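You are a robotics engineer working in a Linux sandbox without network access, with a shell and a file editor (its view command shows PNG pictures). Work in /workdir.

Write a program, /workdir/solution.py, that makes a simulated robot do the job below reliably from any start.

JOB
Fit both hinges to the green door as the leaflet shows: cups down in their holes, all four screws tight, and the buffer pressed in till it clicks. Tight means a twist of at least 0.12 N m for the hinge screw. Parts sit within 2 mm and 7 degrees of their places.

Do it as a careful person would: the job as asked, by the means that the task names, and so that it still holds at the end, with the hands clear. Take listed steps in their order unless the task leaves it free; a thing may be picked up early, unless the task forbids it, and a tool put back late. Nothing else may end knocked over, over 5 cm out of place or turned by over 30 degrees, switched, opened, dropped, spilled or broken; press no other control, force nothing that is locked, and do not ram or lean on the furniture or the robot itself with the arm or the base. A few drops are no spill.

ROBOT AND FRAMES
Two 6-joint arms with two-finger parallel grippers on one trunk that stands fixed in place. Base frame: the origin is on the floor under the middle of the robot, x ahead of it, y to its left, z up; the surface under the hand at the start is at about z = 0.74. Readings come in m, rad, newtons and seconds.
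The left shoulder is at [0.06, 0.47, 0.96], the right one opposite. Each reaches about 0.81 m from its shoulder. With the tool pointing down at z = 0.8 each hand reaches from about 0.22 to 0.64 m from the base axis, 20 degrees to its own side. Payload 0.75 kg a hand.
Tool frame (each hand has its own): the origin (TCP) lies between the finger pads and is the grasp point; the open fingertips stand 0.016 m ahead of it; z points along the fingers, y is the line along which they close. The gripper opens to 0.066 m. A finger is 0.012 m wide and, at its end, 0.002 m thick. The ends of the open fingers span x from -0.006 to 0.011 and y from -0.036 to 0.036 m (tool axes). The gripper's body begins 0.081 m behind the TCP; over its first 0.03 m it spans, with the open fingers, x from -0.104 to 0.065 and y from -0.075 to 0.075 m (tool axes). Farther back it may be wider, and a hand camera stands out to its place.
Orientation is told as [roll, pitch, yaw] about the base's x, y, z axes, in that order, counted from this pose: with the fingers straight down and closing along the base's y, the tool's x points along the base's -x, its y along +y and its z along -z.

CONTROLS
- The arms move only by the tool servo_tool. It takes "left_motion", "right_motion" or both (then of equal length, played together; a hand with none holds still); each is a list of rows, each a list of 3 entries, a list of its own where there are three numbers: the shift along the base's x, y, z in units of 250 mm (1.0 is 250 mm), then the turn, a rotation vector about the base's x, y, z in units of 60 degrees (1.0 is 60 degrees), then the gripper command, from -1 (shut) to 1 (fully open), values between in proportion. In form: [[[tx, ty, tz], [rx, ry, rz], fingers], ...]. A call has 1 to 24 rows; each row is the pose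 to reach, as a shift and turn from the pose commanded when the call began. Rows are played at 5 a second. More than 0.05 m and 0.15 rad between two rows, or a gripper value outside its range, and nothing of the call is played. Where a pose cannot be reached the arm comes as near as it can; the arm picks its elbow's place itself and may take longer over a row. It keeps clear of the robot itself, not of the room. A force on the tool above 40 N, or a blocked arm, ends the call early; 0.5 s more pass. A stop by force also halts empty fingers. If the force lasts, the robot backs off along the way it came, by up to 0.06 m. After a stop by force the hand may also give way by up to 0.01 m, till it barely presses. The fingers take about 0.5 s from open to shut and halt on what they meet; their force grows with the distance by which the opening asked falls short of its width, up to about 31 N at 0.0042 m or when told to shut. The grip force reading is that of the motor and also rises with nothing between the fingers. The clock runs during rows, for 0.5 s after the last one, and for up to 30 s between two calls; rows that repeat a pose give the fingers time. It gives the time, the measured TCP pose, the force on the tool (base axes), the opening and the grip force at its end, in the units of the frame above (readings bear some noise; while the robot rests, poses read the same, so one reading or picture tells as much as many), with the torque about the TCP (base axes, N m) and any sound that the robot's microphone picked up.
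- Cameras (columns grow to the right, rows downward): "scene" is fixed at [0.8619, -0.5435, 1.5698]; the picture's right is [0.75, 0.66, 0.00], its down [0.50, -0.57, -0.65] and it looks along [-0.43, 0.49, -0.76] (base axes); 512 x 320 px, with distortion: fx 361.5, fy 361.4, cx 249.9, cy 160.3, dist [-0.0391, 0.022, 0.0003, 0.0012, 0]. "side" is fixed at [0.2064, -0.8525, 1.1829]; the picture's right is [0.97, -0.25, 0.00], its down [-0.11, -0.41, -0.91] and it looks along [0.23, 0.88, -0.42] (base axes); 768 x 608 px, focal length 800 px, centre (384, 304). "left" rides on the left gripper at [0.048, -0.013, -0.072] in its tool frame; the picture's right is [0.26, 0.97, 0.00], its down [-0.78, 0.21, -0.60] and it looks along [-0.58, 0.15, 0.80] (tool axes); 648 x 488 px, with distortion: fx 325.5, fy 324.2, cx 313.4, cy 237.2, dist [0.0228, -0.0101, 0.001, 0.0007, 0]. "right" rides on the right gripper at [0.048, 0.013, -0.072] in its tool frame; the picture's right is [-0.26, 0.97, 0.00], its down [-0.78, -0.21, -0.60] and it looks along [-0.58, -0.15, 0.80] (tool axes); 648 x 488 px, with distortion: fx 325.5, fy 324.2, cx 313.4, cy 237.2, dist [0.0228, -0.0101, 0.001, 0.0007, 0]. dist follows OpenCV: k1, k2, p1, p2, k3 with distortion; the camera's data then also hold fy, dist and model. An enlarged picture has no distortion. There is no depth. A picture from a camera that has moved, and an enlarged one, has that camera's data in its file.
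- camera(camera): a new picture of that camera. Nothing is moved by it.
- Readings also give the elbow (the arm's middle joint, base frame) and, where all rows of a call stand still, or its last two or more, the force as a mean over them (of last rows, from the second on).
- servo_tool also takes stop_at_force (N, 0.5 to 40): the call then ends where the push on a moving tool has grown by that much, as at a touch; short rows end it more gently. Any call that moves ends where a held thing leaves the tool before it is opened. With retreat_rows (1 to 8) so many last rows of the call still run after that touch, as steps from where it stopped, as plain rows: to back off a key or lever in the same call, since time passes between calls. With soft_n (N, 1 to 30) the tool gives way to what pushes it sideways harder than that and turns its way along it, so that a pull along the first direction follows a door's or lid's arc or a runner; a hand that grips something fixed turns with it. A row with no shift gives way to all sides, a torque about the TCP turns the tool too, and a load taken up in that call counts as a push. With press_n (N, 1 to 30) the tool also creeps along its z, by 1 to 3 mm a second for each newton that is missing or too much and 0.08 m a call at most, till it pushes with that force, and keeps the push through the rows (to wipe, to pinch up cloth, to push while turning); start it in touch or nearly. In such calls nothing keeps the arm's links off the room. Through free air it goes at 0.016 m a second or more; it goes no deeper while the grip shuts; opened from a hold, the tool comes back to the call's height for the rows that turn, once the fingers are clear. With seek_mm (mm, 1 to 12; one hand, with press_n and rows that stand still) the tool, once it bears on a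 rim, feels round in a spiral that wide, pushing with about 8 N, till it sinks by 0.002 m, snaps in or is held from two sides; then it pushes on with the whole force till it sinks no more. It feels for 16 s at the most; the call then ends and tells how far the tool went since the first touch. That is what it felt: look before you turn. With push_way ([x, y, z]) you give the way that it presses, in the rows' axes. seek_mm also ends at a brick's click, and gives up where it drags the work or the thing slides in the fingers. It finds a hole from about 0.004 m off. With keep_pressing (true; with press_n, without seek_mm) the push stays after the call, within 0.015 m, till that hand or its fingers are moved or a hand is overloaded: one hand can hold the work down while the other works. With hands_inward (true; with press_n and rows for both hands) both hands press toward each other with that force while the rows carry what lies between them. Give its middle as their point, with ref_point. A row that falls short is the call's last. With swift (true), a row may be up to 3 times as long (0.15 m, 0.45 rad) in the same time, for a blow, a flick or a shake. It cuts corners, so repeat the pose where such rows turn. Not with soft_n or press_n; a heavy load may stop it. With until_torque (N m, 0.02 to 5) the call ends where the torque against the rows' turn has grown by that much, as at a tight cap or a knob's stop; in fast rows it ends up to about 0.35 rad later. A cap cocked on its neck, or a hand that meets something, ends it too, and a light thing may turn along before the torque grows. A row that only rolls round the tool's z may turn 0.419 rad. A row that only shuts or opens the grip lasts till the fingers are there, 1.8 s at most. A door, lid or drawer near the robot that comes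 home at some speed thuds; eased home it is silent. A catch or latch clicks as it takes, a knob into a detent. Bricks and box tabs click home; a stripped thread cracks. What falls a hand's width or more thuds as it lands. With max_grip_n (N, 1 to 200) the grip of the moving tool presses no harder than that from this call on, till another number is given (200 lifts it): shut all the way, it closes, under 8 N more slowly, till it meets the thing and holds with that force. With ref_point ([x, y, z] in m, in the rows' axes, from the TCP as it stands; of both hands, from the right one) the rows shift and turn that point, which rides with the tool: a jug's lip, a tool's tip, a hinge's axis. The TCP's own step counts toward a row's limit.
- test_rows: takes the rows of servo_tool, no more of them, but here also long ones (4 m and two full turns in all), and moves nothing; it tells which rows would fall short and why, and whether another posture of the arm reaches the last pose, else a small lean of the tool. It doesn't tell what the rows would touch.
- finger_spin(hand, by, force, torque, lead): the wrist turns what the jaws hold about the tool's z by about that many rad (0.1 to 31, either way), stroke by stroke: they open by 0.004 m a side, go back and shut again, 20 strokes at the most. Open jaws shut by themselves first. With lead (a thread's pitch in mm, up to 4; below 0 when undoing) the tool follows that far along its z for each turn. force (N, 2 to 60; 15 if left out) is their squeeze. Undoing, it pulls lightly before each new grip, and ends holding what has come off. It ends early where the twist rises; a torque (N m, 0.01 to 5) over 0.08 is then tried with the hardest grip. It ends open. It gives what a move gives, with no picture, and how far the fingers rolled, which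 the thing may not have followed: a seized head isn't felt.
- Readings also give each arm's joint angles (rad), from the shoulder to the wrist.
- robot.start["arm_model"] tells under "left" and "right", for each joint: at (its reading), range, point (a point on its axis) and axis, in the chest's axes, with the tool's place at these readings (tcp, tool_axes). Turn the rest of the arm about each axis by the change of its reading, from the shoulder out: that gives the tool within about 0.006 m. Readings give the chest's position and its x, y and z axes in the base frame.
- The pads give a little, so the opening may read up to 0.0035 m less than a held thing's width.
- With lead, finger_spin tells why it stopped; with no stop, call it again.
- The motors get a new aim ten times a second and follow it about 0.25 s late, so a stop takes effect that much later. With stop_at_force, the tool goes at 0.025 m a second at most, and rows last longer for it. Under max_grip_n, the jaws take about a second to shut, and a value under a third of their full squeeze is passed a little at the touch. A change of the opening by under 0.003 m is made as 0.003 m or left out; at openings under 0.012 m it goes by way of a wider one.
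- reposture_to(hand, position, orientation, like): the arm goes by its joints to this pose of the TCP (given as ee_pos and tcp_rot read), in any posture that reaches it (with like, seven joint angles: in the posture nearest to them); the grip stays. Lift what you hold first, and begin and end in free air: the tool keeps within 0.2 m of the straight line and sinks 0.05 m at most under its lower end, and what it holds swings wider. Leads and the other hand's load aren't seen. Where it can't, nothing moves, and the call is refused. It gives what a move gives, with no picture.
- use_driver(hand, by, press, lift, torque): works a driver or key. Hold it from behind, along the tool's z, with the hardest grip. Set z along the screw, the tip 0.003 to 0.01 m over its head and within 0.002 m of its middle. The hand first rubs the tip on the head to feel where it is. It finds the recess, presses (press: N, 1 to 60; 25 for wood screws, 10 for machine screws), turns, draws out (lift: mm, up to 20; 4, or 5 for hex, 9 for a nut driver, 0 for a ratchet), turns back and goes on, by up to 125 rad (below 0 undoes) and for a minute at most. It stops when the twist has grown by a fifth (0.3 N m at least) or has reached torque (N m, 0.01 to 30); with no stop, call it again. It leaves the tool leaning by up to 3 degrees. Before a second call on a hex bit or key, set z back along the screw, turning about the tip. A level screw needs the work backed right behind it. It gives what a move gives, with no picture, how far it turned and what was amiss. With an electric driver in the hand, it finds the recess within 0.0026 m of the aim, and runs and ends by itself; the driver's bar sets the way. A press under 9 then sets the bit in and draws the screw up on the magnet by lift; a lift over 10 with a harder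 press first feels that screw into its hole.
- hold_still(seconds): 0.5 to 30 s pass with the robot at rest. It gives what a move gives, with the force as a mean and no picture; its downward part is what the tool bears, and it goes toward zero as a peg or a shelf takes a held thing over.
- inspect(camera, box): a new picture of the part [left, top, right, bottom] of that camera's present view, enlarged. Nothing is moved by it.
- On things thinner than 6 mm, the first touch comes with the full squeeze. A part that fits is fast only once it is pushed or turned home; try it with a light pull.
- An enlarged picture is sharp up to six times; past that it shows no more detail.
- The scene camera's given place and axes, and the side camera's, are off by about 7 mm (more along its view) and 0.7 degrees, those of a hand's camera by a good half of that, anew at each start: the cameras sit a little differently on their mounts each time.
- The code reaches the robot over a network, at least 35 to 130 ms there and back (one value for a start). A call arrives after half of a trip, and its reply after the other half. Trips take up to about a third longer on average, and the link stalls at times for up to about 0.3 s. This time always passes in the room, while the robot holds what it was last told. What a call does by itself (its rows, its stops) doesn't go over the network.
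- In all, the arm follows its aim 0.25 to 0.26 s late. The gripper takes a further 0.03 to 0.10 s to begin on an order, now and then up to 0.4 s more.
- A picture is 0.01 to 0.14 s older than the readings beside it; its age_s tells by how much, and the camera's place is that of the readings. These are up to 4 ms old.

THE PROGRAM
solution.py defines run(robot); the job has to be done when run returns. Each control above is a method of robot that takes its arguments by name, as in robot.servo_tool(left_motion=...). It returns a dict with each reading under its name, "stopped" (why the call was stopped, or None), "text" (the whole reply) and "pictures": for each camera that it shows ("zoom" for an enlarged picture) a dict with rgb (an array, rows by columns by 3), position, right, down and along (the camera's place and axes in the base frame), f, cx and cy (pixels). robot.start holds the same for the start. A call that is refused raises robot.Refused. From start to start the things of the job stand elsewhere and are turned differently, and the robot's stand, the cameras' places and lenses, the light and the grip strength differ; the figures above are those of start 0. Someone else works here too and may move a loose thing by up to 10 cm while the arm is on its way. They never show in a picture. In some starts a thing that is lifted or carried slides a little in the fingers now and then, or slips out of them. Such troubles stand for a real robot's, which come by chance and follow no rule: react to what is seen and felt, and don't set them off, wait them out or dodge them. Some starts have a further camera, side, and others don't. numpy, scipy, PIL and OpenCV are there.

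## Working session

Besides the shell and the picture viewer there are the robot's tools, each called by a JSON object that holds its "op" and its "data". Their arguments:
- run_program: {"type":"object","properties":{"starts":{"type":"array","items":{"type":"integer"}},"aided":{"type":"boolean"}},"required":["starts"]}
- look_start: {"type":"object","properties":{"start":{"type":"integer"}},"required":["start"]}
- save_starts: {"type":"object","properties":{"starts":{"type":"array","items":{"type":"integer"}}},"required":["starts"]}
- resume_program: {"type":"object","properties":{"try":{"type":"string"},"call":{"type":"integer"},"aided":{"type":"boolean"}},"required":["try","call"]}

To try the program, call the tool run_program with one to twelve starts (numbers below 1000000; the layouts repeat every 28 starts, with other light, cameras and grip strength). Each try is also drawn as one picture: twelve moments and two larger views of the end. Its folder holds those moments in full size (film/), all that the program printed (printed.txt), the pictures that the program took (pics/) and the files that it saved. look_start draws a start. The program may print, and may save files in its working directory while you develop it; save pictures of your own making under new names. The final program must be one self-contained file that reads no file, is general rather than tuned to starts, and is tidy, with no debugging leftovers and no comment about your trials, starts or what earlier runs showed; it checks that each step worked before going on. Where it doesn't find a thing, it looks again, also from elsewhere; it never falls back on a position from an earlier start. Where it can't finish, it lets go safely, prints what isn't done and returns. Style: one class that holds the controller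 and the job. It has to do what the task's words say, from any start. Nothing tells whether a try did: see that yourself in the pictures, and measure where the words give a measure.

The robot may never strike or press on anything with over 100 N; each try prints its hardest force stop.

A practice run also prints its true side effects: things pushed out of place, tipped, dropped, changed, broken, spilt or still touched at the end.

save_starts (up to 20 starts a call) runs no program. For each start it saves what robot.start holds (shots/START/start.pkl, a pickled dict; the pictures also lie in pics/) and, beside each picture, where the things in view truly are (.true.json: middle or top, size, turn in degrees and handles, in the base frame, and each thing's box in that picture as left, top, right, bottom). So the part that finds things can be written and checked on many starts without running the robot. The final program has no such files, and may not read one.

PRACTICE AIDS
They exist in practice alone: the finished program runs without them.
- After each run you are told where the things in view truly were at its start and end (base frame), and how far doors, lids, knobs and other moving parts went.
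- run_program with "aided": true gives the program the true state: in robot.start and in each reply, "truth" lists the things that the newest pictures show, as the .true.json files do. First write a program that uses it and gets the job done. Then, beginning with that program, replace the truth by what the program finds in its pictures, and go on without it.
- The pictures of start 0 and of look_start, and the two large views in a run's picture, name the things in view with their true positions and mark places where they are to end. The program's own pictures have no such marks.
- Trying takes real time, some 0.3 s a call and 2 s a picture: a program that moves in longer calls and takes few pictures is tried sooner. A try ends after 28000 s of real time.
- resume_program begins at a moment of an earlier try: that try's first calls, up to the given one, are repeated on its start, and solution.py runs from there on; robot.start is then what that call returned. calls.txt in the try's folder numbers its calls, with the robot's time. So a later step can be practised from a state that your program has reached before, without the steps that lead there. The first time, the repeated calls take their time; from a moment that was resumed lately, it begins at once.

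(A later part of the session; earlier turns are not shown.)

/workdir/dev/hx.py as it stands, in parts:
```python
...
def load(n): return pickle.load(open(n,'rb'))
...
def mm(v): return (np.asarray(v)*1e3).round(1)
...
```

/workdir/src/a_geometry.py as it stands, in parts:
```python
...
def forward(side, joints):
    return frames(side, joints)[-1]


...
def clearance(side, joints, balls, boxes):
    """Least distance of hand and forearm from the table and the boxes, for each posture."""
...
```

{"op": "run_program", "data": {"starts": [4,31,2,12], "aided": true}}

```text
start 4: the program ran to its end; ended at 1275 s after 594 calls; force stops 0; side effects: none; picture: runs/045_start4/film.png
truly, at the start (base frame, m): concealed hinge middle [0.515, 0.451, 0.783], turned -171.0 degrees; concealed hinge middle [0.767, 0.273, 0.783], turned 64.0 degrees; hinge screw middle [0.576, -0.331, 0.744], turned 92.0 degrees; hinge screw middle [0.345, -0.121, 0.744], turned 128.0 degrees; hinge screw middle [0.404, -0.451, 0.744], turned -171.0 degrees; hinge screw middle [0.359, -0.063, 0.744], turned 97.0 degrees; door buffer middle [0.448, -0.362, 0.748], turned -37.0 degrees; screw block middle [0.445, -0.3, 0.749], turned -90.0 degrees; cross screwdriver middle [0.659, -0.391, 0.841], turned -115.0 degrees; electric cross screwdriver middle [0.693, -0.315, 0.899], turned -115.0 degrees; way bar (green end pushed in: it drives in; red: o middle [0.689, -0.313, 0.848], slid to 0.005 (shut -0.005, open 0.005); electric cross screwdriver shaft middle [0.694, -0.315, 0.795], turned to -0.0 degrees (shut 0.0, open 360.0); tool block middle [0.676, -0.354, 0.775], turned -115.0 degrees; hinge block middle [0.515, 0.31, 0.749], turned -90.0 degrees
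truly, at the end (base frame, m): concealed hinge middle [0.612, 0.108, 0.789], turned -90.0 degrees; concealed hinge middle [0.606, -0.122, 0.789], turned -92.0 degrees; hinge screw middle [0.593, -0.146, 0.755], turned 135.0 degrees; hinge screw middle [0.601, 0.132, 0.766], turned 151.0 degrees; hinge screw middle [0.595, -0.098, 0.755], turned 54.0 degrees; hinge screw middle [0.6, 0.084, 0.755], turned -137.0 degrees; door buffer middle [0.448, -0.362, 0.748], turned -37.0 degrees; screw block middle [0.445, -0.3, 0.749], turned -90.0 degrees; hinge block middle [0.515, 0.31, 0.749], turned -90.0 degrees
truly, parts that move: way bar (green end pushed in: it drives in; red: o slides from -5 (shut) to 5 (open) mm: 5 at the start, 5 to 5 on the way, 5 at the end; electric cross screwdriver shaft turns from 0 (shut) to 360 (open) degrees: -0 at the start, -5923.6 to -0 on the way, -5923.6 at the end
not done: find the door
not done: see whether a screw is in its hole
not done: tighten screw 3
not done: tighten screw 4
not done: set the buffer
not done: press the buffer in

start 31: the program ran to its end; ended at 1908 s after 993 calls; force stops 0; side effects: none; picture: runs/045_start31/film.png
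truly, at the start (base frame, m): concealed hinge middle [0.485, 0.599, 0.762], turned 18.0 degrees; concealed hinge middle [0.584, 0.366, 0.783], turned -81.0 degrees; hinge screw middle [0.291, -0.088, 0.744], turned 142.0 degrees; hinge screw middle [0.278, -0.212, 0.744], turned 109.0 degrees; hinge screw middle [0.497, -0.183, 0.744], turned 178.0 degrees; hinge screw middle [0.321, -0.274, 0.744], turned 49.0 degrees; door buffer middle [0.297, -0.141, 0.748], turned 28.0 degrees; screw block middle [0.395, -0.2, 0.749], turned -90.0 degrees; wall unit door middle [0.455, 0.1, 0.749], turned -90.0 degrees; electric cross screwdriver middle [0.606, -0.193, 0.899], turned -98.0 degrees; way bar (green end pushed in: it drives in; red: o middle [0.601, -0.193, 0.848], slid to 0.005 (shut -0.005, open 0.005); hinge block middle [0.447, 0.451, 0.749], turned -96.0 degrees; cross screwdriver middle [0.596, -0.276, 0.841], turned -98.0 degrees; electric cross screwdriver shaft middle [0.607, -0.193, 0.795], turned to -0.0 degrees (shut 0.0, open 360.0); tool block middle [0.601, -0.235, 0.775], turned -98.0 degrees; leaflet middle [0.807, 0.095, 0.873], turned -94.0 degrees
truly, at the end (base frame, m): concealed hinge middle [0.531, 0.249, 0.789], turned -88.0 degrees; concealed hinge middle [0.534, 0.018, 0.789], turned -90.0 degrees; hinge screw middle [0.521, -0.006, 0.755], turned 120.0 degrees; hinge screw middle [0.519, 0.224, 0.755], turned -174.0 degrees; hinge screw middle [0.521, 0.042, 0.755], turned 97.0 degrees; door buffer middle [0.342, -0.052, 0.766], turned 70.0 degrees; hinge block middle [0.447, 0.451, 0.749], turned -96.0 degrees; screw block middle [0.395, -0.2, 0.749], turned -90.0 degrees; cross screwdriver middle [0.596, -0.276, 0.841], turned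 -98.0 degrees
truly, parts that move: way bar (green end pushed in: it drives in; red: o slides from -5 (shut) to 5 (open) mm: 5 at the start, 5 to 5 on the way, 5 at the end; electric cross screwdriver shaft turns from 0 (shut) to 360 (open) degrees: -0 at the start, -7969.2 to 0.3 on the way, -7969.2 at the end
not done: set the buffer
not done: press the buffer in

start 2: the program ran to its end; ended at 256 s after 82 calls; force stops 0; side effects: none; picture: runs/045_start2/film.png
truly, at the start (base frame, m): concealed hinge middle [0.453, 0.541, 0.783], turned -102.0 degrees; concealed hinge middle [0.668, 0.38, 0.783], turned 52.0 degrees; hinge screw middle [0.357, -0.119, 0.744], turned 70.0 degrees; hinge screw middle [0.35, 0.055, 0.744], turned -74.0 degrees; hinge screw middle [0.418, -0.283, 0.744], turned -140.0 degrees; hinge screw middle [0.351, -0.198, 0.744], turned 66.0 degrees; door buffer middle [0.465, -0.297, 0.748], turned -140.0 degrees; wall unit door middle [0.505, 0.1, 0.749], turned -90.0 degrees; screw block middle [0.445, -0.2, 0.749], turned -90.0 degrees; electric cross screwdriver middle [0.625, -0.215, 0.899], turned -95.0 degrees; hinge block middle [0.515, 0.41, 0.749], turned -90.0 degrees; way bar (green end pushed in: it drives in; red: o middle [0.62, -0.214, 0.848], slid to 0.005 (shut -0.005, open 0.005); cross screwdriver middle [0.618, -0.298, 0.841], turned -95.0 degrees; electric cross screwdriver shaft middle [0.626, -0.215, 0.795], turned to -0.0 degrees (shut 0.0, open 360.0); tool block middle [0.622, -0.257, 0.775], turned -95.0 degrees
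truly, at the end (base frame, m): concealed hinge middle [0.453, 0.541, 0.783], turned -102.0 degrees; concealed hinge middle [0.668, 0.38, 0.783], turned 52.0 degrees; hinge screw middle [0.357, -0.119, 0.744], turned 70.0 degrees; hinge screw middle [0.35, 0.055, 0.744], turned -74.0 degrees; hinge screw middle [0.418, -0.283, 0.744], turned -140.0 degrees; hinge screw middle [0.351, -0.198, 0.744], turned 66.0 degrees; door buffer middle [0.465, -0.297, 0.748], turned -140.0 degrees; hinge block middle [0.515, 0.41, 0.749], turned -90.0 degrees
truly, parts that move: way bar (green end pushed in: it drives in; red: o slides from -5 (shut) to 5 (open) mm: 5 at the start, 5 to 5 on the way, 5 at the end; electric cross screwdriver shaft turns from 0 (shut) to 360 (open) degrees: -0 at the start, -0 to -0 on the way, -0 at the end
/workdir/dev/sol.py:1707: RuntimeWarning: invalid value encountered in multiply
  self.take(thing, self.prospects(thing, [self.door.pose], thing.kind.lift)[2] * 0)
not done: draw the door within reach
not done: fit hinge 1
not done: fit hinge 2
not done: set screw 3
not done: set screw 4
not done: set screw 1
not done: set screw 2
not done: tighten screw 1
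not done: tighten screw 2
not done: tighten screw 3
not done: tighten screw 4
not done: set the buffer
not done: press the buffer in

start 12: the program ran to its end; ended at 1383 s after 673 calls; force stops 0; side effects: none; picture: runs/045_start12/film.png
truly, at the start (base frame, m): concealed hinge middle [0.365, 0.311, 0.783], turned 106.0 degrees; concealed hinge middle [0.763, 0.41, 0.783], turned -100.0 degrees; hinge screw middle [0.445, -0.336, 0.744], turned 180.0 degrees; hinge screw middle [0.324, -0.239, 0.744], turned -169.0 degrees; hinge screw middle [0.587, -0.297, 0.744], turned 96.0 degrees; hinge screw middle [0.374, -0.175, 0.744], turned -175.0 degrees; door buffer middle [0.56, -0.214, 0.748], turned 148.0 degrees; wall unit door middle [0.505, 0.05, 0.749], turned -90.0 degrees; screw block middle [0.445, -0.25, 0.749], turned -90.0 degrees; hinge block middle [0.515, 0.36, 0.749], turned -90.0 degrees; cross screwdriver middle [0.694, -0.317, 0.841], turned -111.0 degrees; electric cross screwdriver middle [0.723, -0.239, 0.899], turned -111.0 degrees
truly, at the end (base frame, m): concealed hinge middle [0.596, -0.045, 0.789], turned -84.0 degrees; concealed hinge middle [0.579, 0.184, 0.789], turned -84.0 degrees; hinge screw middle [0.586, -0.07, 0.755], turned 107.0 degrees; hinge screw middle [0.582, -0.022, 0.755], turned 126.0 degrees; hinge screw middle [0.565, 0.207, 0.766], turned 169.0 degrees; hinge screw middle [0.568, 0.159, 0.755], turned -117.0 degrees; door buffer middle [0.56, -0.214, 0.748], turned 148.0 degrees; hinge block middle [0.515, 0.36, 0.749], turned -90.0 degrees; screw block middle [0.445, -0.25, 0.749], turned -90.0 degrees
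truly, parts that move: way bar (green end pushed in: it drives in; red: o slides from -5 (shut) to 5 (open) mm: 5 at the start, 5 to 5 on the way, 5 at the end; electric cross screwdriver shaft turns from 0 (shut) to 360 (open) degrees: -0 at the start, -6350.1 to -0 on the way, -6347.7 at the end
not done: tighten screw 3
not done: tighten screw 4
not done: set the buffer
not done: press the buffer in
```

```bash
cd /workdir; cat > dev/sumlog.sh <<'E'
#!/bin/bash
# compact summary of runs: step -> calls, failures
for d in "$@"; do echo "== $d"; grep 'STEP\|FAIL\|END\|Error' $d/log.txt | sed -e 's/ real=.*//' -e 's/STEP //' -e 's/ [a-z_]* t=[0-9]*$//' -e 's/; the commanded.*//' -e 's/see whether a \(.*\) is in its hole/see \1/' | tr -s ' ' | cut -c1-150 | tr '\n' '|'; echo; done
E
chmod +x dev/sumlog.sh; dev/sumlog.sh runs/045*; ls runs/045*/stop*
```

```text
== runs/045_start12
 0 find the parts and the tools| 72 fit hinge 1|125 fit hinge 2|155 set screw 3|214 see screw|219 set screw 3|247 set screw 4|307 set screw 1|334 set screw 2|389 see screw|394 set screw 2|396 FAIL no grip brings the screw to its place|397 set screw 2|487 tighten screw 1|516 tighten screw 2|533 tighten screw 3|575 FAIL the left arm was stopped: stopped in row 7 (left hand): the arm was blocked|576 tighten screw 3|585 FAIL the screw is not seen under the bit|586 find the door|591 see screw|605 tighten screw 3|631 FAIL the left arm was stopped: stopped in row 7 (left hand): the arm was blocked|632 tighten screw 3|670 tighten screw 3|670 tighten screw 3|END ['tighten screw 3', 'tighten screw 4', 'set the buffer', 'press the buffer in'] 673 calls real 1460 1382.5|
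== runs/045_start2
 0 find the parts and the tools| 71 draw the door within reach| 71 FAIL no grip brings the screw to its place| 72 draw the door within reach| 75 FAIL no grip brings the screw to its place| 76 draw the door within reach| 78 FAIL no grip brings the screw to its place| 79 draw the door within reach| 79 draw the door within reach|END ['draw the door within reach', 'fit hinge 1', 'fit hinge 2', 'set screw 3', 'set screw 4', 'set screw 1', 'set screw 2', 'tighten screw 1', 'tight|
== runs/045_start31
 0 find the parts and the tools| 77 fit hinge 1|129 fit hinge 2|178 set screw 3|233 set screw 4|274 FAIL the door is not where it was|275 find the door|279 set screw 4|293 set screw 1|342 set screw 2|395 tighten screw 1|425 tighten screw 2|444 tighten screw 3|486 FAIL the left arm was stopped: stopped in row 6 (left hand): the arm was blocked|487 tighten screw 3|494 FAIL the screw is not seen under the bit|495 find the door|500 see screw|513 tighten screw 3|540 tighten screw 4|559 put the driver back|595 set the buffer|724 FAIL the buffer does not come into a grip that serves|725 set the buffer|852 FAIL the buffer does not come into a grip that serves|853 set the buffer|990 FAIL the buffer does not come into a grip that serves|991 set the buffer|991 set the buffer|END ['set the buffer', 'press the buffer in'] 993 calls real 1911 1908.1|
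== runs/045_start4
 0 find the parts and the tools| 77 fit hinge 1|131 FAIL the hinge does not sit right|132 fit hinge 1|162 fit hinge 2|196 set screw 3|254 FAIL the hole is not where it was|255 find the door|259 set screw 3|275 find the door|283 set screw 4|339 set screw 1|400 set screw 2|427 tighten screw 1|458 tighten screw 2|478 tighten screw 3|486 FAIL the screw is not seen under the bit|487 find the door|491 see screw|506 set screw 3|537 tighten screw 3|568 FAIL the right arm was stopped: stopped in row 7 (right hand): the arm was blocked|569 tighten screw 3|579 FAIL the screw is not seen under the bit|580 find the door|592 find the door|592 find the door|END ['find the door', 'see screw', 'tighten screw 3', 'tighten screw 4', 'set the buffer', 'press the buffer in'] 594 calls real 1326 1275.4|
runs/045_start12/stop575.pkl
runs/045_start12/stop631.pkl
runs/045_start12/stop632.pkl
runs/045_start31/stop486.pkl
runs/045_start4/stop568.pkl
runs/045_start4/stop569.pkl
```

```bash
cd /workdir; awk '$1>=555 && $1<=590' runs/045_start12/log.txt | cut -c1-170; awk '$1>=474 && $1<=487' runs/045_start31/log.txt | cut -c1-170;  cat > tmp/q4.py <<'E'
import sys; sys.path.insert(0,"/workdir/dev")
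from hx import *
for f in sys.argv[1:]:
    s=load(f); print(f,len(s.path),s.side); print(s.text[:700]); print(s.q0,s.q1); print(s.path.round(2)[:10]); print(mm(clearance(s.side,np.vstack([s.q0,s.q1,s.path]),s.balls,s.boxes)))
    print(mm(forward(s.side,np.vstack([s.q0,s.q1,s.path[:10]]))[:,:3,3]).tolist())
E
python tmp/q4.py runs/045_start12/stop575.pkl runs/045_start4/stop568.pkl
```

```text
555    shut w 41.7
557 hold True 0.90 w 41.7 [ 0.2 -0.2  0.3] [ 0.8 -0.2  0.6] pic 138
560 hold True 0.91 w 41.7 [ 0.2 -0.1  0.3] [ 0.2 -0.2  1. ] pic 139
562    dab [-2.2  1.6 -7.8] deep 0 
563    dab [ 0.1 -0.7  0.9] deep 0 
564 aim True bit 0.71 screw 0.82 [-5.8  2.8 18.7] pic 140
565    dab [ 0.5 -0.2 -0.2] deep 0 
566 aim True bit 0.90 screw 0.72 [1.5 0.1 8.9] pic 141
567    dab [-0.4 -0.5 -0.8] deep 0.003 
568    bear 14 sank 1.4 [-0.9  0.6 -2.2] F [1.8, 0.2, 1.8]
569    bear 18 sank 1.3 [-0.7  0.6 -3.5] F [-0.4, -0.4, 4.0]
570    bear 22 sank 2.2 [-0.7  0.6 -5.7] F [0.3, -1.3, 7.7]
571    bear 26 sank 3.5 [-0.6  0.7 -9.2] F [1.0, -1.0, 8.4]
572    bear 30 sank 4.7 [ -0.3   0.8 -13.9] F [-0.8, -1.2, 11.3]
573    bear 30 sank 0.2 [ -0.    1.  -14.1] F [-0.7, -0.7, 14.6] heard: click
574    bear 0 sank -0.3 [  0.1   0.8 -13.8] F [1.5, -2.1, -2.8]
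575 FAIL the left arm was stopped: stopped in row 7 (left hand): the arm was blocked; the commanded pose is now the measured one
576 STEP tighten screw 3 drive t=1183 real=1260
578 take_aim False
579 hold True 0.97 w 41.7 [ 0.1  2.6 -0.6] [-0.3 -0.2  1.1] pic 142
581 hold True 0.86 w 41.7 [ 0.2  2.6 -0.8] [-0.6 -0.2  1.2] pic 143
583    dab [-2.4  1.2 -5. ] deep 0 
584    dab [ 0.3 -0.7  1.1] deep 0 
585 aim False bit 0.76 screw 0.00 [ 1.  -0.5 19.3] pic 144
585 FAIL the screw is not seen under the bit
586 STEP find the door find_door t=1194 real=1273
474 aim True bit 0.76 screw 0.59 [-0.3  3.4 17. ] pic 107
475    dab [ 0.7 -0.3  0.9] deep 0 
476    dab [ 0.4 -0.3  0.6] deep 0 
477 aim True bit 0.79 screw 0.52 [ 0.3 -0.1  9.7] pic 108
478    dab [ 0.1  0.5 -1.6] deep 0.003 
479    bear 14 sank 0.7 [ 0.2  0.6 -2.3] F [2.3, -1.8, 3.0]
480    bear 18 sank 1.0 [ 0.   0.3 -3.3] F [1.0, -0.3, 1.5]
481    bear 22 sank 1.0 [-0.   0.3 -4.3] F [1.1, -0.6, 5.0]
482    bear 26 sank 2.3 [-0.1  0.4 -6.6] F [2.0, -1.9, 7.6]
483    bear 30 sank 3.8 [  0.1   0.5 -10.4] F [0.4, 0.6, 9.9]
484    bear 30 sank 2.2 [  0.2   0.4 -12.6] F [-0.8, 0.6, 12.2] heard: click
485    bear 0 sank -0.5 [  0.1   0.7 -12.1] F [1.7, -0.6, -2.7]
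486 FAIL the left arm was stopped: stopped in row 6 (left hand): the arm was blocked; the commanded pose is now the measured one
487 STEP tighten screw 3 drive t=1025 real=1049
runs/045_start12/stop575.pkl 6 1
t: 1181.0
left_ee_pos: [0.5894, 0.1272, 0.9117]
left_tcp_rot: [-0.174, 1.064, -3.061]
left_wrist_force: [0.2, 0.0, -2.2]
left_ft_torque: [0.03, 0.21, 0.14]
left_width: 0.0417
left_grip_force: 32.2
left_joint angles: [0.826, 0.801, 0.0, 1.18, -1.229, 0.988, -1.482]
left_elbow: [0.2341, 0.281, 1.126]
right_ee_pos: [0.2318, -0.4455, 1.0607]
right_tcp_rot: [0.052, -0.391, 0.096]
right_wrist_force: [1.0, 0.2, -0.1]
right_ft_torque: [0.04, 0.01, -0.05]
right_width: 0.0657
right_grip_force: 0.1
right_joint angles: [0.07, -0.901, 0.0, 2.297, 0.063, 1.356, -0.038]
right_elbow: [-0.137, -0.4839, 1.193]
left joints allow a turn about the tool's z of: [1.571, -4.538]
chest position: [-0.0001, -0.0001, 0
[ 0.81  0.81  1.23 -1.35  0.96 -1.29] [ 0.81  0.8   1.18 -1.2   1.   -1.48]
[[ 0.81  0.78  1.22 -1.33  0.97 -1.33]
 [ 0.81  0.76  1.21 -1.3   0.97 -1.37]
 [ 0.81  0.74  1.19 -1.28  0.98 -1.41]
 [ 0.81  0.72  1.18 -1.26  0.99 -1.45]
 [ 0.81  0.7   1.16 -1.24  1.01 -1.49]
 [ 0.81  0.68  1.14 -1.21  1.02 -1.54]]
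[-1.2  1.8 -0.8 14.2 25.  25.  25.  29.9]
[[597.9, 135.2, 907.6], [592.9, 139.3, 908.7], [597.9, 135.2, 922.6], [597.9, 135.2, 937.6], [597.9, 135.2, 952.6], [597.9, 135.2, 967.6], [597.9, 135.2, 982.6], [597.9, 135.2, 997.6]]
runs/045_start4/stop568.pkl 6 -1
t: 1225.0
left_ee_pos: [0.2459, 0.4449, 1.068]
left_tcp_rot: [-0.065, -0.476, -0.047]
left_wrist_force: [0.8, 0.4, 0.0]
left_ft_torque: [0.0, 0.0, 0.03]
left_width: 0.0659
left_grip_force: 0.0
left_joint angles: [0.082, -0.908, 0.0, 2.299, 0.052, 1.274, 0.014]
left_elbow: [-0.1389, 0.486, 1.1921]
right_ee_pos: [0.5904, 0.0824, 0.9044]
right_tcp_rot: [0.445, 1.365, -1.604]
right_wrist_force: [-0.9, -1.6, -2.7]
right_ft_torque: [-0.3, 0.34, 0.22]
right_width: 0.0418
right_grip_force: 32.9
right_joint angles: [0.712, 1.117, 0.0, 0.784, -1.241, -0.387, -2.086]
right_elbow: [0.2839, -0.2769, 1.0381]
right joints allow a turn about the tool's z of: [5.061, -0.873]
chest position: [-0.0001, -0.0, 0
[ 0.71  1.14  0.8  -0.93 -0.45 -2.28] [ 0.71  1.11  0.79 -1.21 -0.38 -1.98]
[[ 0.71  1.11  0.81 -0.97 -0.43 -2.24]
 [ 0.71  1.08  0.81 -1.01 -0.42 -2.19]
 [ 0.71  1.06  0.81 -1.06 -0.41 -2.14]
 [ 0.71  1.03  0.81 -1.12 -0.39 -2.07]
 [ 0.71  1.01  0.8  -1.19 -0.38 -2.  ]
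 [ 0.71  0.99  0.79 -1.27 -0.37 -1.92]]
[-1.3 -0.5 -1.7 12.7 23.3 23.3 23.3 27.5]
[[592.7, 81.5, 905.1], [594.7, 79.4, 905.9], [592.7, 81.5, 920.1], [592.7, 81.5, 935.1], [592.7, 81.5, 950.1], [592.7, 81.5, 965.1], [592.7, 81.5, 980.1], [592.7, 81.5, 995.1]]
```

```bash
cd /workdir; awk '$1>=595 && $1<=680' runs/045_start31/log.txt | cut -c1-150 | head -70
```

```text
595 refine driver True 0.64 pic 130
595 STEP set the buffer stand t=1229 real=1283
595 grip buffer right rough z [1. 0. 0.] x [ 0.  0. -1.] q [ 1.   0.4  1.9  0.   0.8 -2.7]
599 refine buffer True 0.64 pic 131
601    dab [-1.9 -1.9 -1.6] deep 0 
602    dab [1.6 1.8 1.7] deep 0 
603    dab [ 0.2 -0.5 -2. ] deep 0.002 
604    shut w 14.6
606 hold True 0.32 w 14.6 [ 0.6 -1.1  0.1] [-0.8  0.6 -0.1] pic 132
608 hold False 0.22 w 14.6 [ 0.6 -1.1  0.1] [-0.8  0.6 -0.1] pic 133
610    dab [-1.4 -0.6  0.3] deep 0 
611    dab [ 0.9 -0.2 -0.3] deep 0.003 
615 refine buffer True 0.60 pic 134
615 set down
615 grip buffer right rough z [1. 0. 0.] x [ 0.  0. -1.] q [ 1.   0.7  1.4  0.   1.1 -2.2]
617 refine buffer True 0.62 pic 135
619    dab [-0.3 -0.8 -0. ] deep 0 
620    dab [-0.3  0.1 -0.7] deep 0 
621    dab [ 0.5  0.3 -1.9] deep 0.002 
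622    shut w 14.6
624 hold False 0.24 w 14.6 [0.  0.2 0. ] [-0.   0.  -2.4] pic 136
626 hold False 0.19 w 14.6 [0.  0.2 0. ] [-0.   0.  -2.4] pic 137
628    dab [-0.1 -0.3  0.6] deep 0 
629    dab [-0.3 -1.1 -0.5] deep 0.003 
633 refine buffer True 0.61 pic 138
633 set down
633 grip buffer right rough z [0.82 0.   0.57] x [ 0.6  0.  -0.8] q [ 0.7  0.9  1.1  0.5  1.5 -2.2]
636 refine buffer True 0.48 pic 139
638    dab [ 0.  -0.7 -0.2] deep 0 
639    dab [ 1.2  0.6 -1.2] deep 0.002 
640    dab [-0.1  0.  -1.1] deep 0.002 
641    shut w 14.6
643 hold True 0.30 w 14.6 [ 1.5 -0.6  0.4] [-2.   0.8  0.3] pic 140
645 hold True 0.42 w 14.6 [ 0.2 -0.1 -0.7] [-1.7  1.2  0.2] pic 141
647    dab [-0.1 -0.7  0.1] deep 0 
648    dab [0.3 0.7 1.6] deep 0.003 
652 refine buffer False 0.35 pic 142
656 examine buffer [334. -50. 762.] True 0.87
656 set down
656 grip buffer right rough z [0.82 0.   0.57] x [ 0.6  0.  -0.8] q [ 0.7  0.9  1.1  0.5  1.5 -2.2]
659 refine buffer True 0.48 pic 144
661    dab [-0.3 -0.5 -0.6] deep 0 
662    dab [ 0.5 -0.2  0.1] deep 0 
663    dab [-0.3 -0.1 -1.4] deep 0.002 
664    shut w 14.6
666 hold False 0.20 w 14.6 [0.  0.1 0. ] [-1.   0.  -1.4] pic 145
668 hold False 0.24 w 14.6 [0.  0.1 0. ] [-1.   0.  -1.4] pic 146
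670    dab [ 0.3 -0.8  0.3] deep 0 
671    dab [0.1 0.4 2. ] deep 0.003 
675 refine buffer False 0.38 pic 147
679 examine buffer [334. -50. 762.] True 0.84
679 set down
679 grip buffer right rough z [0.82 0.   0.57] x [ 0.6  0.  -0.8] q [ 0.7  0.9  1.1  0.5  1.5 -2.2]
```

```bash
cd /workdir; awk '$1>=196 && $1<=219 || $1>=372 && $1<=487' runs/045_start12/log.txt | grep -v ' dab\| door True' | cut -c1-150 | head -90
```

```text
200 hold True 0.72 w 9.6 [-1.2 -4.5  0.8] [ 0.3 -0.2  1. ] pic 46
200 tip [-1.2  2.5  4. ] ([0.603, 0.144, 0.77], 5)
202 hold True 0.71 w 9.6 [-1.3 -4.5  1. ] [ 0.3 -0.3  1. ] pic 47
202 tip [ 4.6 -1.7  2.8] ([0.608, 0.139, 0.769], 4)
204 hold True 0.77 w 9.6 [-1.2 -2.8  0.9] [ 0.3 -0.4  1. ] pic 48
204 tip [-2.2 -1.9  1.4] ([0.601, 0.139, 0.769], 6)
206 hold True 0.83 w 9.6 [-0.8 -0.6  0.7] [ 0.1 -0.4  0.9] pic 49
206 tip [ 1.5 -0.5  2.4] ([0.605, 0.141, 0.769], 4)
208 hold False 0.28 w 9.6 [-0.8 -0.6  0.7] [ 0.1 -0.4  0.9] pic 50
208 tip [ 1.  -0.6  1.2] ([0.605, 0.143, 0.774], 29)
209    bear 6 sank 3.7 [-4.1  0.4 -2.5] F [0.6, -1.3, -0.6]
210 hold False 0.27 w 9.6 [-0.8 -0.6  0.7] [ 0.1 -0.4  0.9] pic 51
210 tip [-2.3 -0.2 -2.4] ([0.602, 0.143, 0.77], 28)
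214 stands False 0.24 [-1.  -0.2] [ -0.    0.1 -11.2] ([0.599, 0.141, 0.763], 82) pic 52
214 STEP see whether a screw is in its hole look_again t=519 real=462
217 stands False 0.26 [-1.3 -0.2] [ -0.    0.1 -11.2] ([0.599, 0.141, 0.763], 82) pic 53
219 stands False 0.29 [-1.4 -0.1] [ -0.    0.1 -11.2] ([0.599, 0.141, 0.763], 82) pic 54
219 STEP set screw 3 stand t=525 real=469
373 hold True 0.57 w 9.6 [ 1.9 -1.7 -2.7] [-3.6  0.1  3.1] pic 99
373 tip [1.5 0.3 0.4] ([0.601, -0.044, 0.768], 11)
375 hold True 0.51 w 9.6 [ 1.4 -1.7 -2.3] [-2.8  0.2  1.6] pic 100
375 tip [-1.6  1.7  1. ] ([0.6, -0.043, 0.768], 11)
377 hold True 0.54 w 9.6 [ 1.  -1.8 -2. ] [-2.9  0.2  1.6] pic 101
377 tip [-0.9  0.6  1. ] ([0.6, -0.044, 0.768], 10)
378    bear 6 sank 0.0 [0.5 0.6 1.1] F [2.4, 2.6, 2.5]
379 hold True 0.52 w 9.6 [ 1.5 -2.4 -2.1] [-3.5  0.1  2.9] pic 102
379 tip [0.5 1.1 0.6] ([0.6, -0.044, 0.768], 10)
381 hold True 0.55 w 9.6 [ 1.5 -2.3 -2. ] [-3.5  0.1  2.9] pic 103
381 tip [-1.4 -0.8  0.9] ([0.599, -0.046, 0.769], 11)
383 hold True 0.59 w 9.6 [ 1.7 -1.4 -2.3] [-3.5  0.1  2.9] pic 104
383 tip [ 0.  -1.4  0.8] ([0.6, -0.046, 0.768], 11)
384    bear 6 sank 0.3 [0.2 1.7 0.7] F [3.3, 2.5, 2.4]
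385 hold True 0.54 w 9.6 [ 1.7 -2.1 -2.8] [-3.6  0.2  2.8] pic 105
385 tip [0.4 0.1 0.7] ([0.6, -0.045, 0.768], 11)
389 stands False 0.17 [2.4 0.1] [  0.   -0.3 -11. ] ([0.604, -0.046, 0.764], 77) pic 106
389 STEP see whether a screw is in its hole look_again t=827 real=858
392 stands False 0.21 [-0.5  1. ] [  0.1   0.1 -10.1] ([0.604, -0.046, 0.764], 77) pic 107
394 stands False 0.30 [ 1.8 -0.5] [ -0.   -0.2 -10.5] ([0.604, -0.046, 0.764], 77) pic 108
394 STEP set screw 2 stand t=839 real=869
396 examine screw [608. -38. 761.] True 0.68
396 FAIL no grip brings the screw to its place
397 STEP set screw 2 stand t=847 real=876
399 examine screw [609. -40. 761.] True 0.70
399 grip screw right rough z [ 0.88 -0.25  0.4 ] x [-0.5 -0.3  0.8] q [ 0.8  1.   0.9 -0.7  0.8 -2. ]
404 refine screw True 0.66 pic 111
412    shut w 3.3
414 grip screw right rough z [ 0.88 -0.25  0.4 ] x [ 0.5  0.3 -0.8] q [ 0.8  1.   0.9 -0.6  0.7  1.1]
417 refine screw True 0.73 pic 112
417 grip screw right rough z [0.75 0.   0.67] x [ 0.7  0.  -0.7] q [ 0.9  1.   1.1 -1.3  0.6  1.7]
419 refine screw True 0.65 pic 113
426    shut w 3.3
428 grip screw right rough z [0.75 0.   0.67] x [ 0.7  0.  -0.7] q [ 0.8  1.   1.1 -1.3  0.6  1.7]
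430 refine screw True 0.62 pic 114
436    shut w 3.3
438 grip screw right rough z [0.82 0.   0.57] x [ 0.6  0.  -0.8] q [ 0.8  1.   1.  -0.9  0.6  1.3]
442 refine screw True 0.73 pic 115
447    shut w 9.6
449 hold True 0.47 w 9.6 [ 0.   1.1 -2.4] [ 1.9 -0.5  2. ] pic 116
452 hold True 0.67 w 9.6 [-0.4  8.1 -2.5] [ 0.9 -0.3  2.2] pic 117
459 refine screw True 0.64 pic 118
459 set down
459 grip screw right fine z [ 0.79  0.   -0.62] x [-0.6  0.  -0.8] q [0.6 0.8 1.2 0.4 1.3 1.1]
462 refine screw True 0.70 pic 119
469    shut w 9.6
471 hold True 0.66 w 9.6 [-0.4  0.8  0.7] [ 0.8 -0.   2.2] pic 120
474 hold True 0.65 w 9.6 [-0.6  0.9  1.2] [ 0.9 -0.1  2.2] pic 121
481 hold True 0.70 w 9.6 [-0.9  1.3  1.7] [ 0.8 -0.1  2.2] pic 123
481 tip [-0.2 -0.6  6. ] ([0.602, -0.046, 0.773], 1)
483 hold True 0.62 w 9.6 [-0.   2.5  0.9] [ 1.  -0.3  2.2] pic 124
483 tip [ 1.7 -0.5 -0.9] ([0.602, -0.045, 0.766], 0)
487 stands True 0.73 [0.1 1.7] [ 0.1 -0.1 -0.6] ([0.602, -0.045, 0.766], 0) pic 125
487 STEP tighten screw 1 drive t=1021 real=1057
487 grip driver right fine z [ 1.    0.   -0.09] x [0.1 0.  1. ] q [ 0.6  1.   1.2 -1.9  1.  -0.9]
```

```bash
cd /workdir; ls; wc -l src/*.py
```

```text
build.sh
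dev
pics
runs
shots
solution.py
src
start0
tmp
tools_list.py
   266 src/a_geometry.py
   238 src/b_shapes.py
   270 src/c_vision.py
   228 src/d_motion.py
   418 src/e_look.py
   237 src/f_handle.py
   359 src/g_job.py
  2016 total
```

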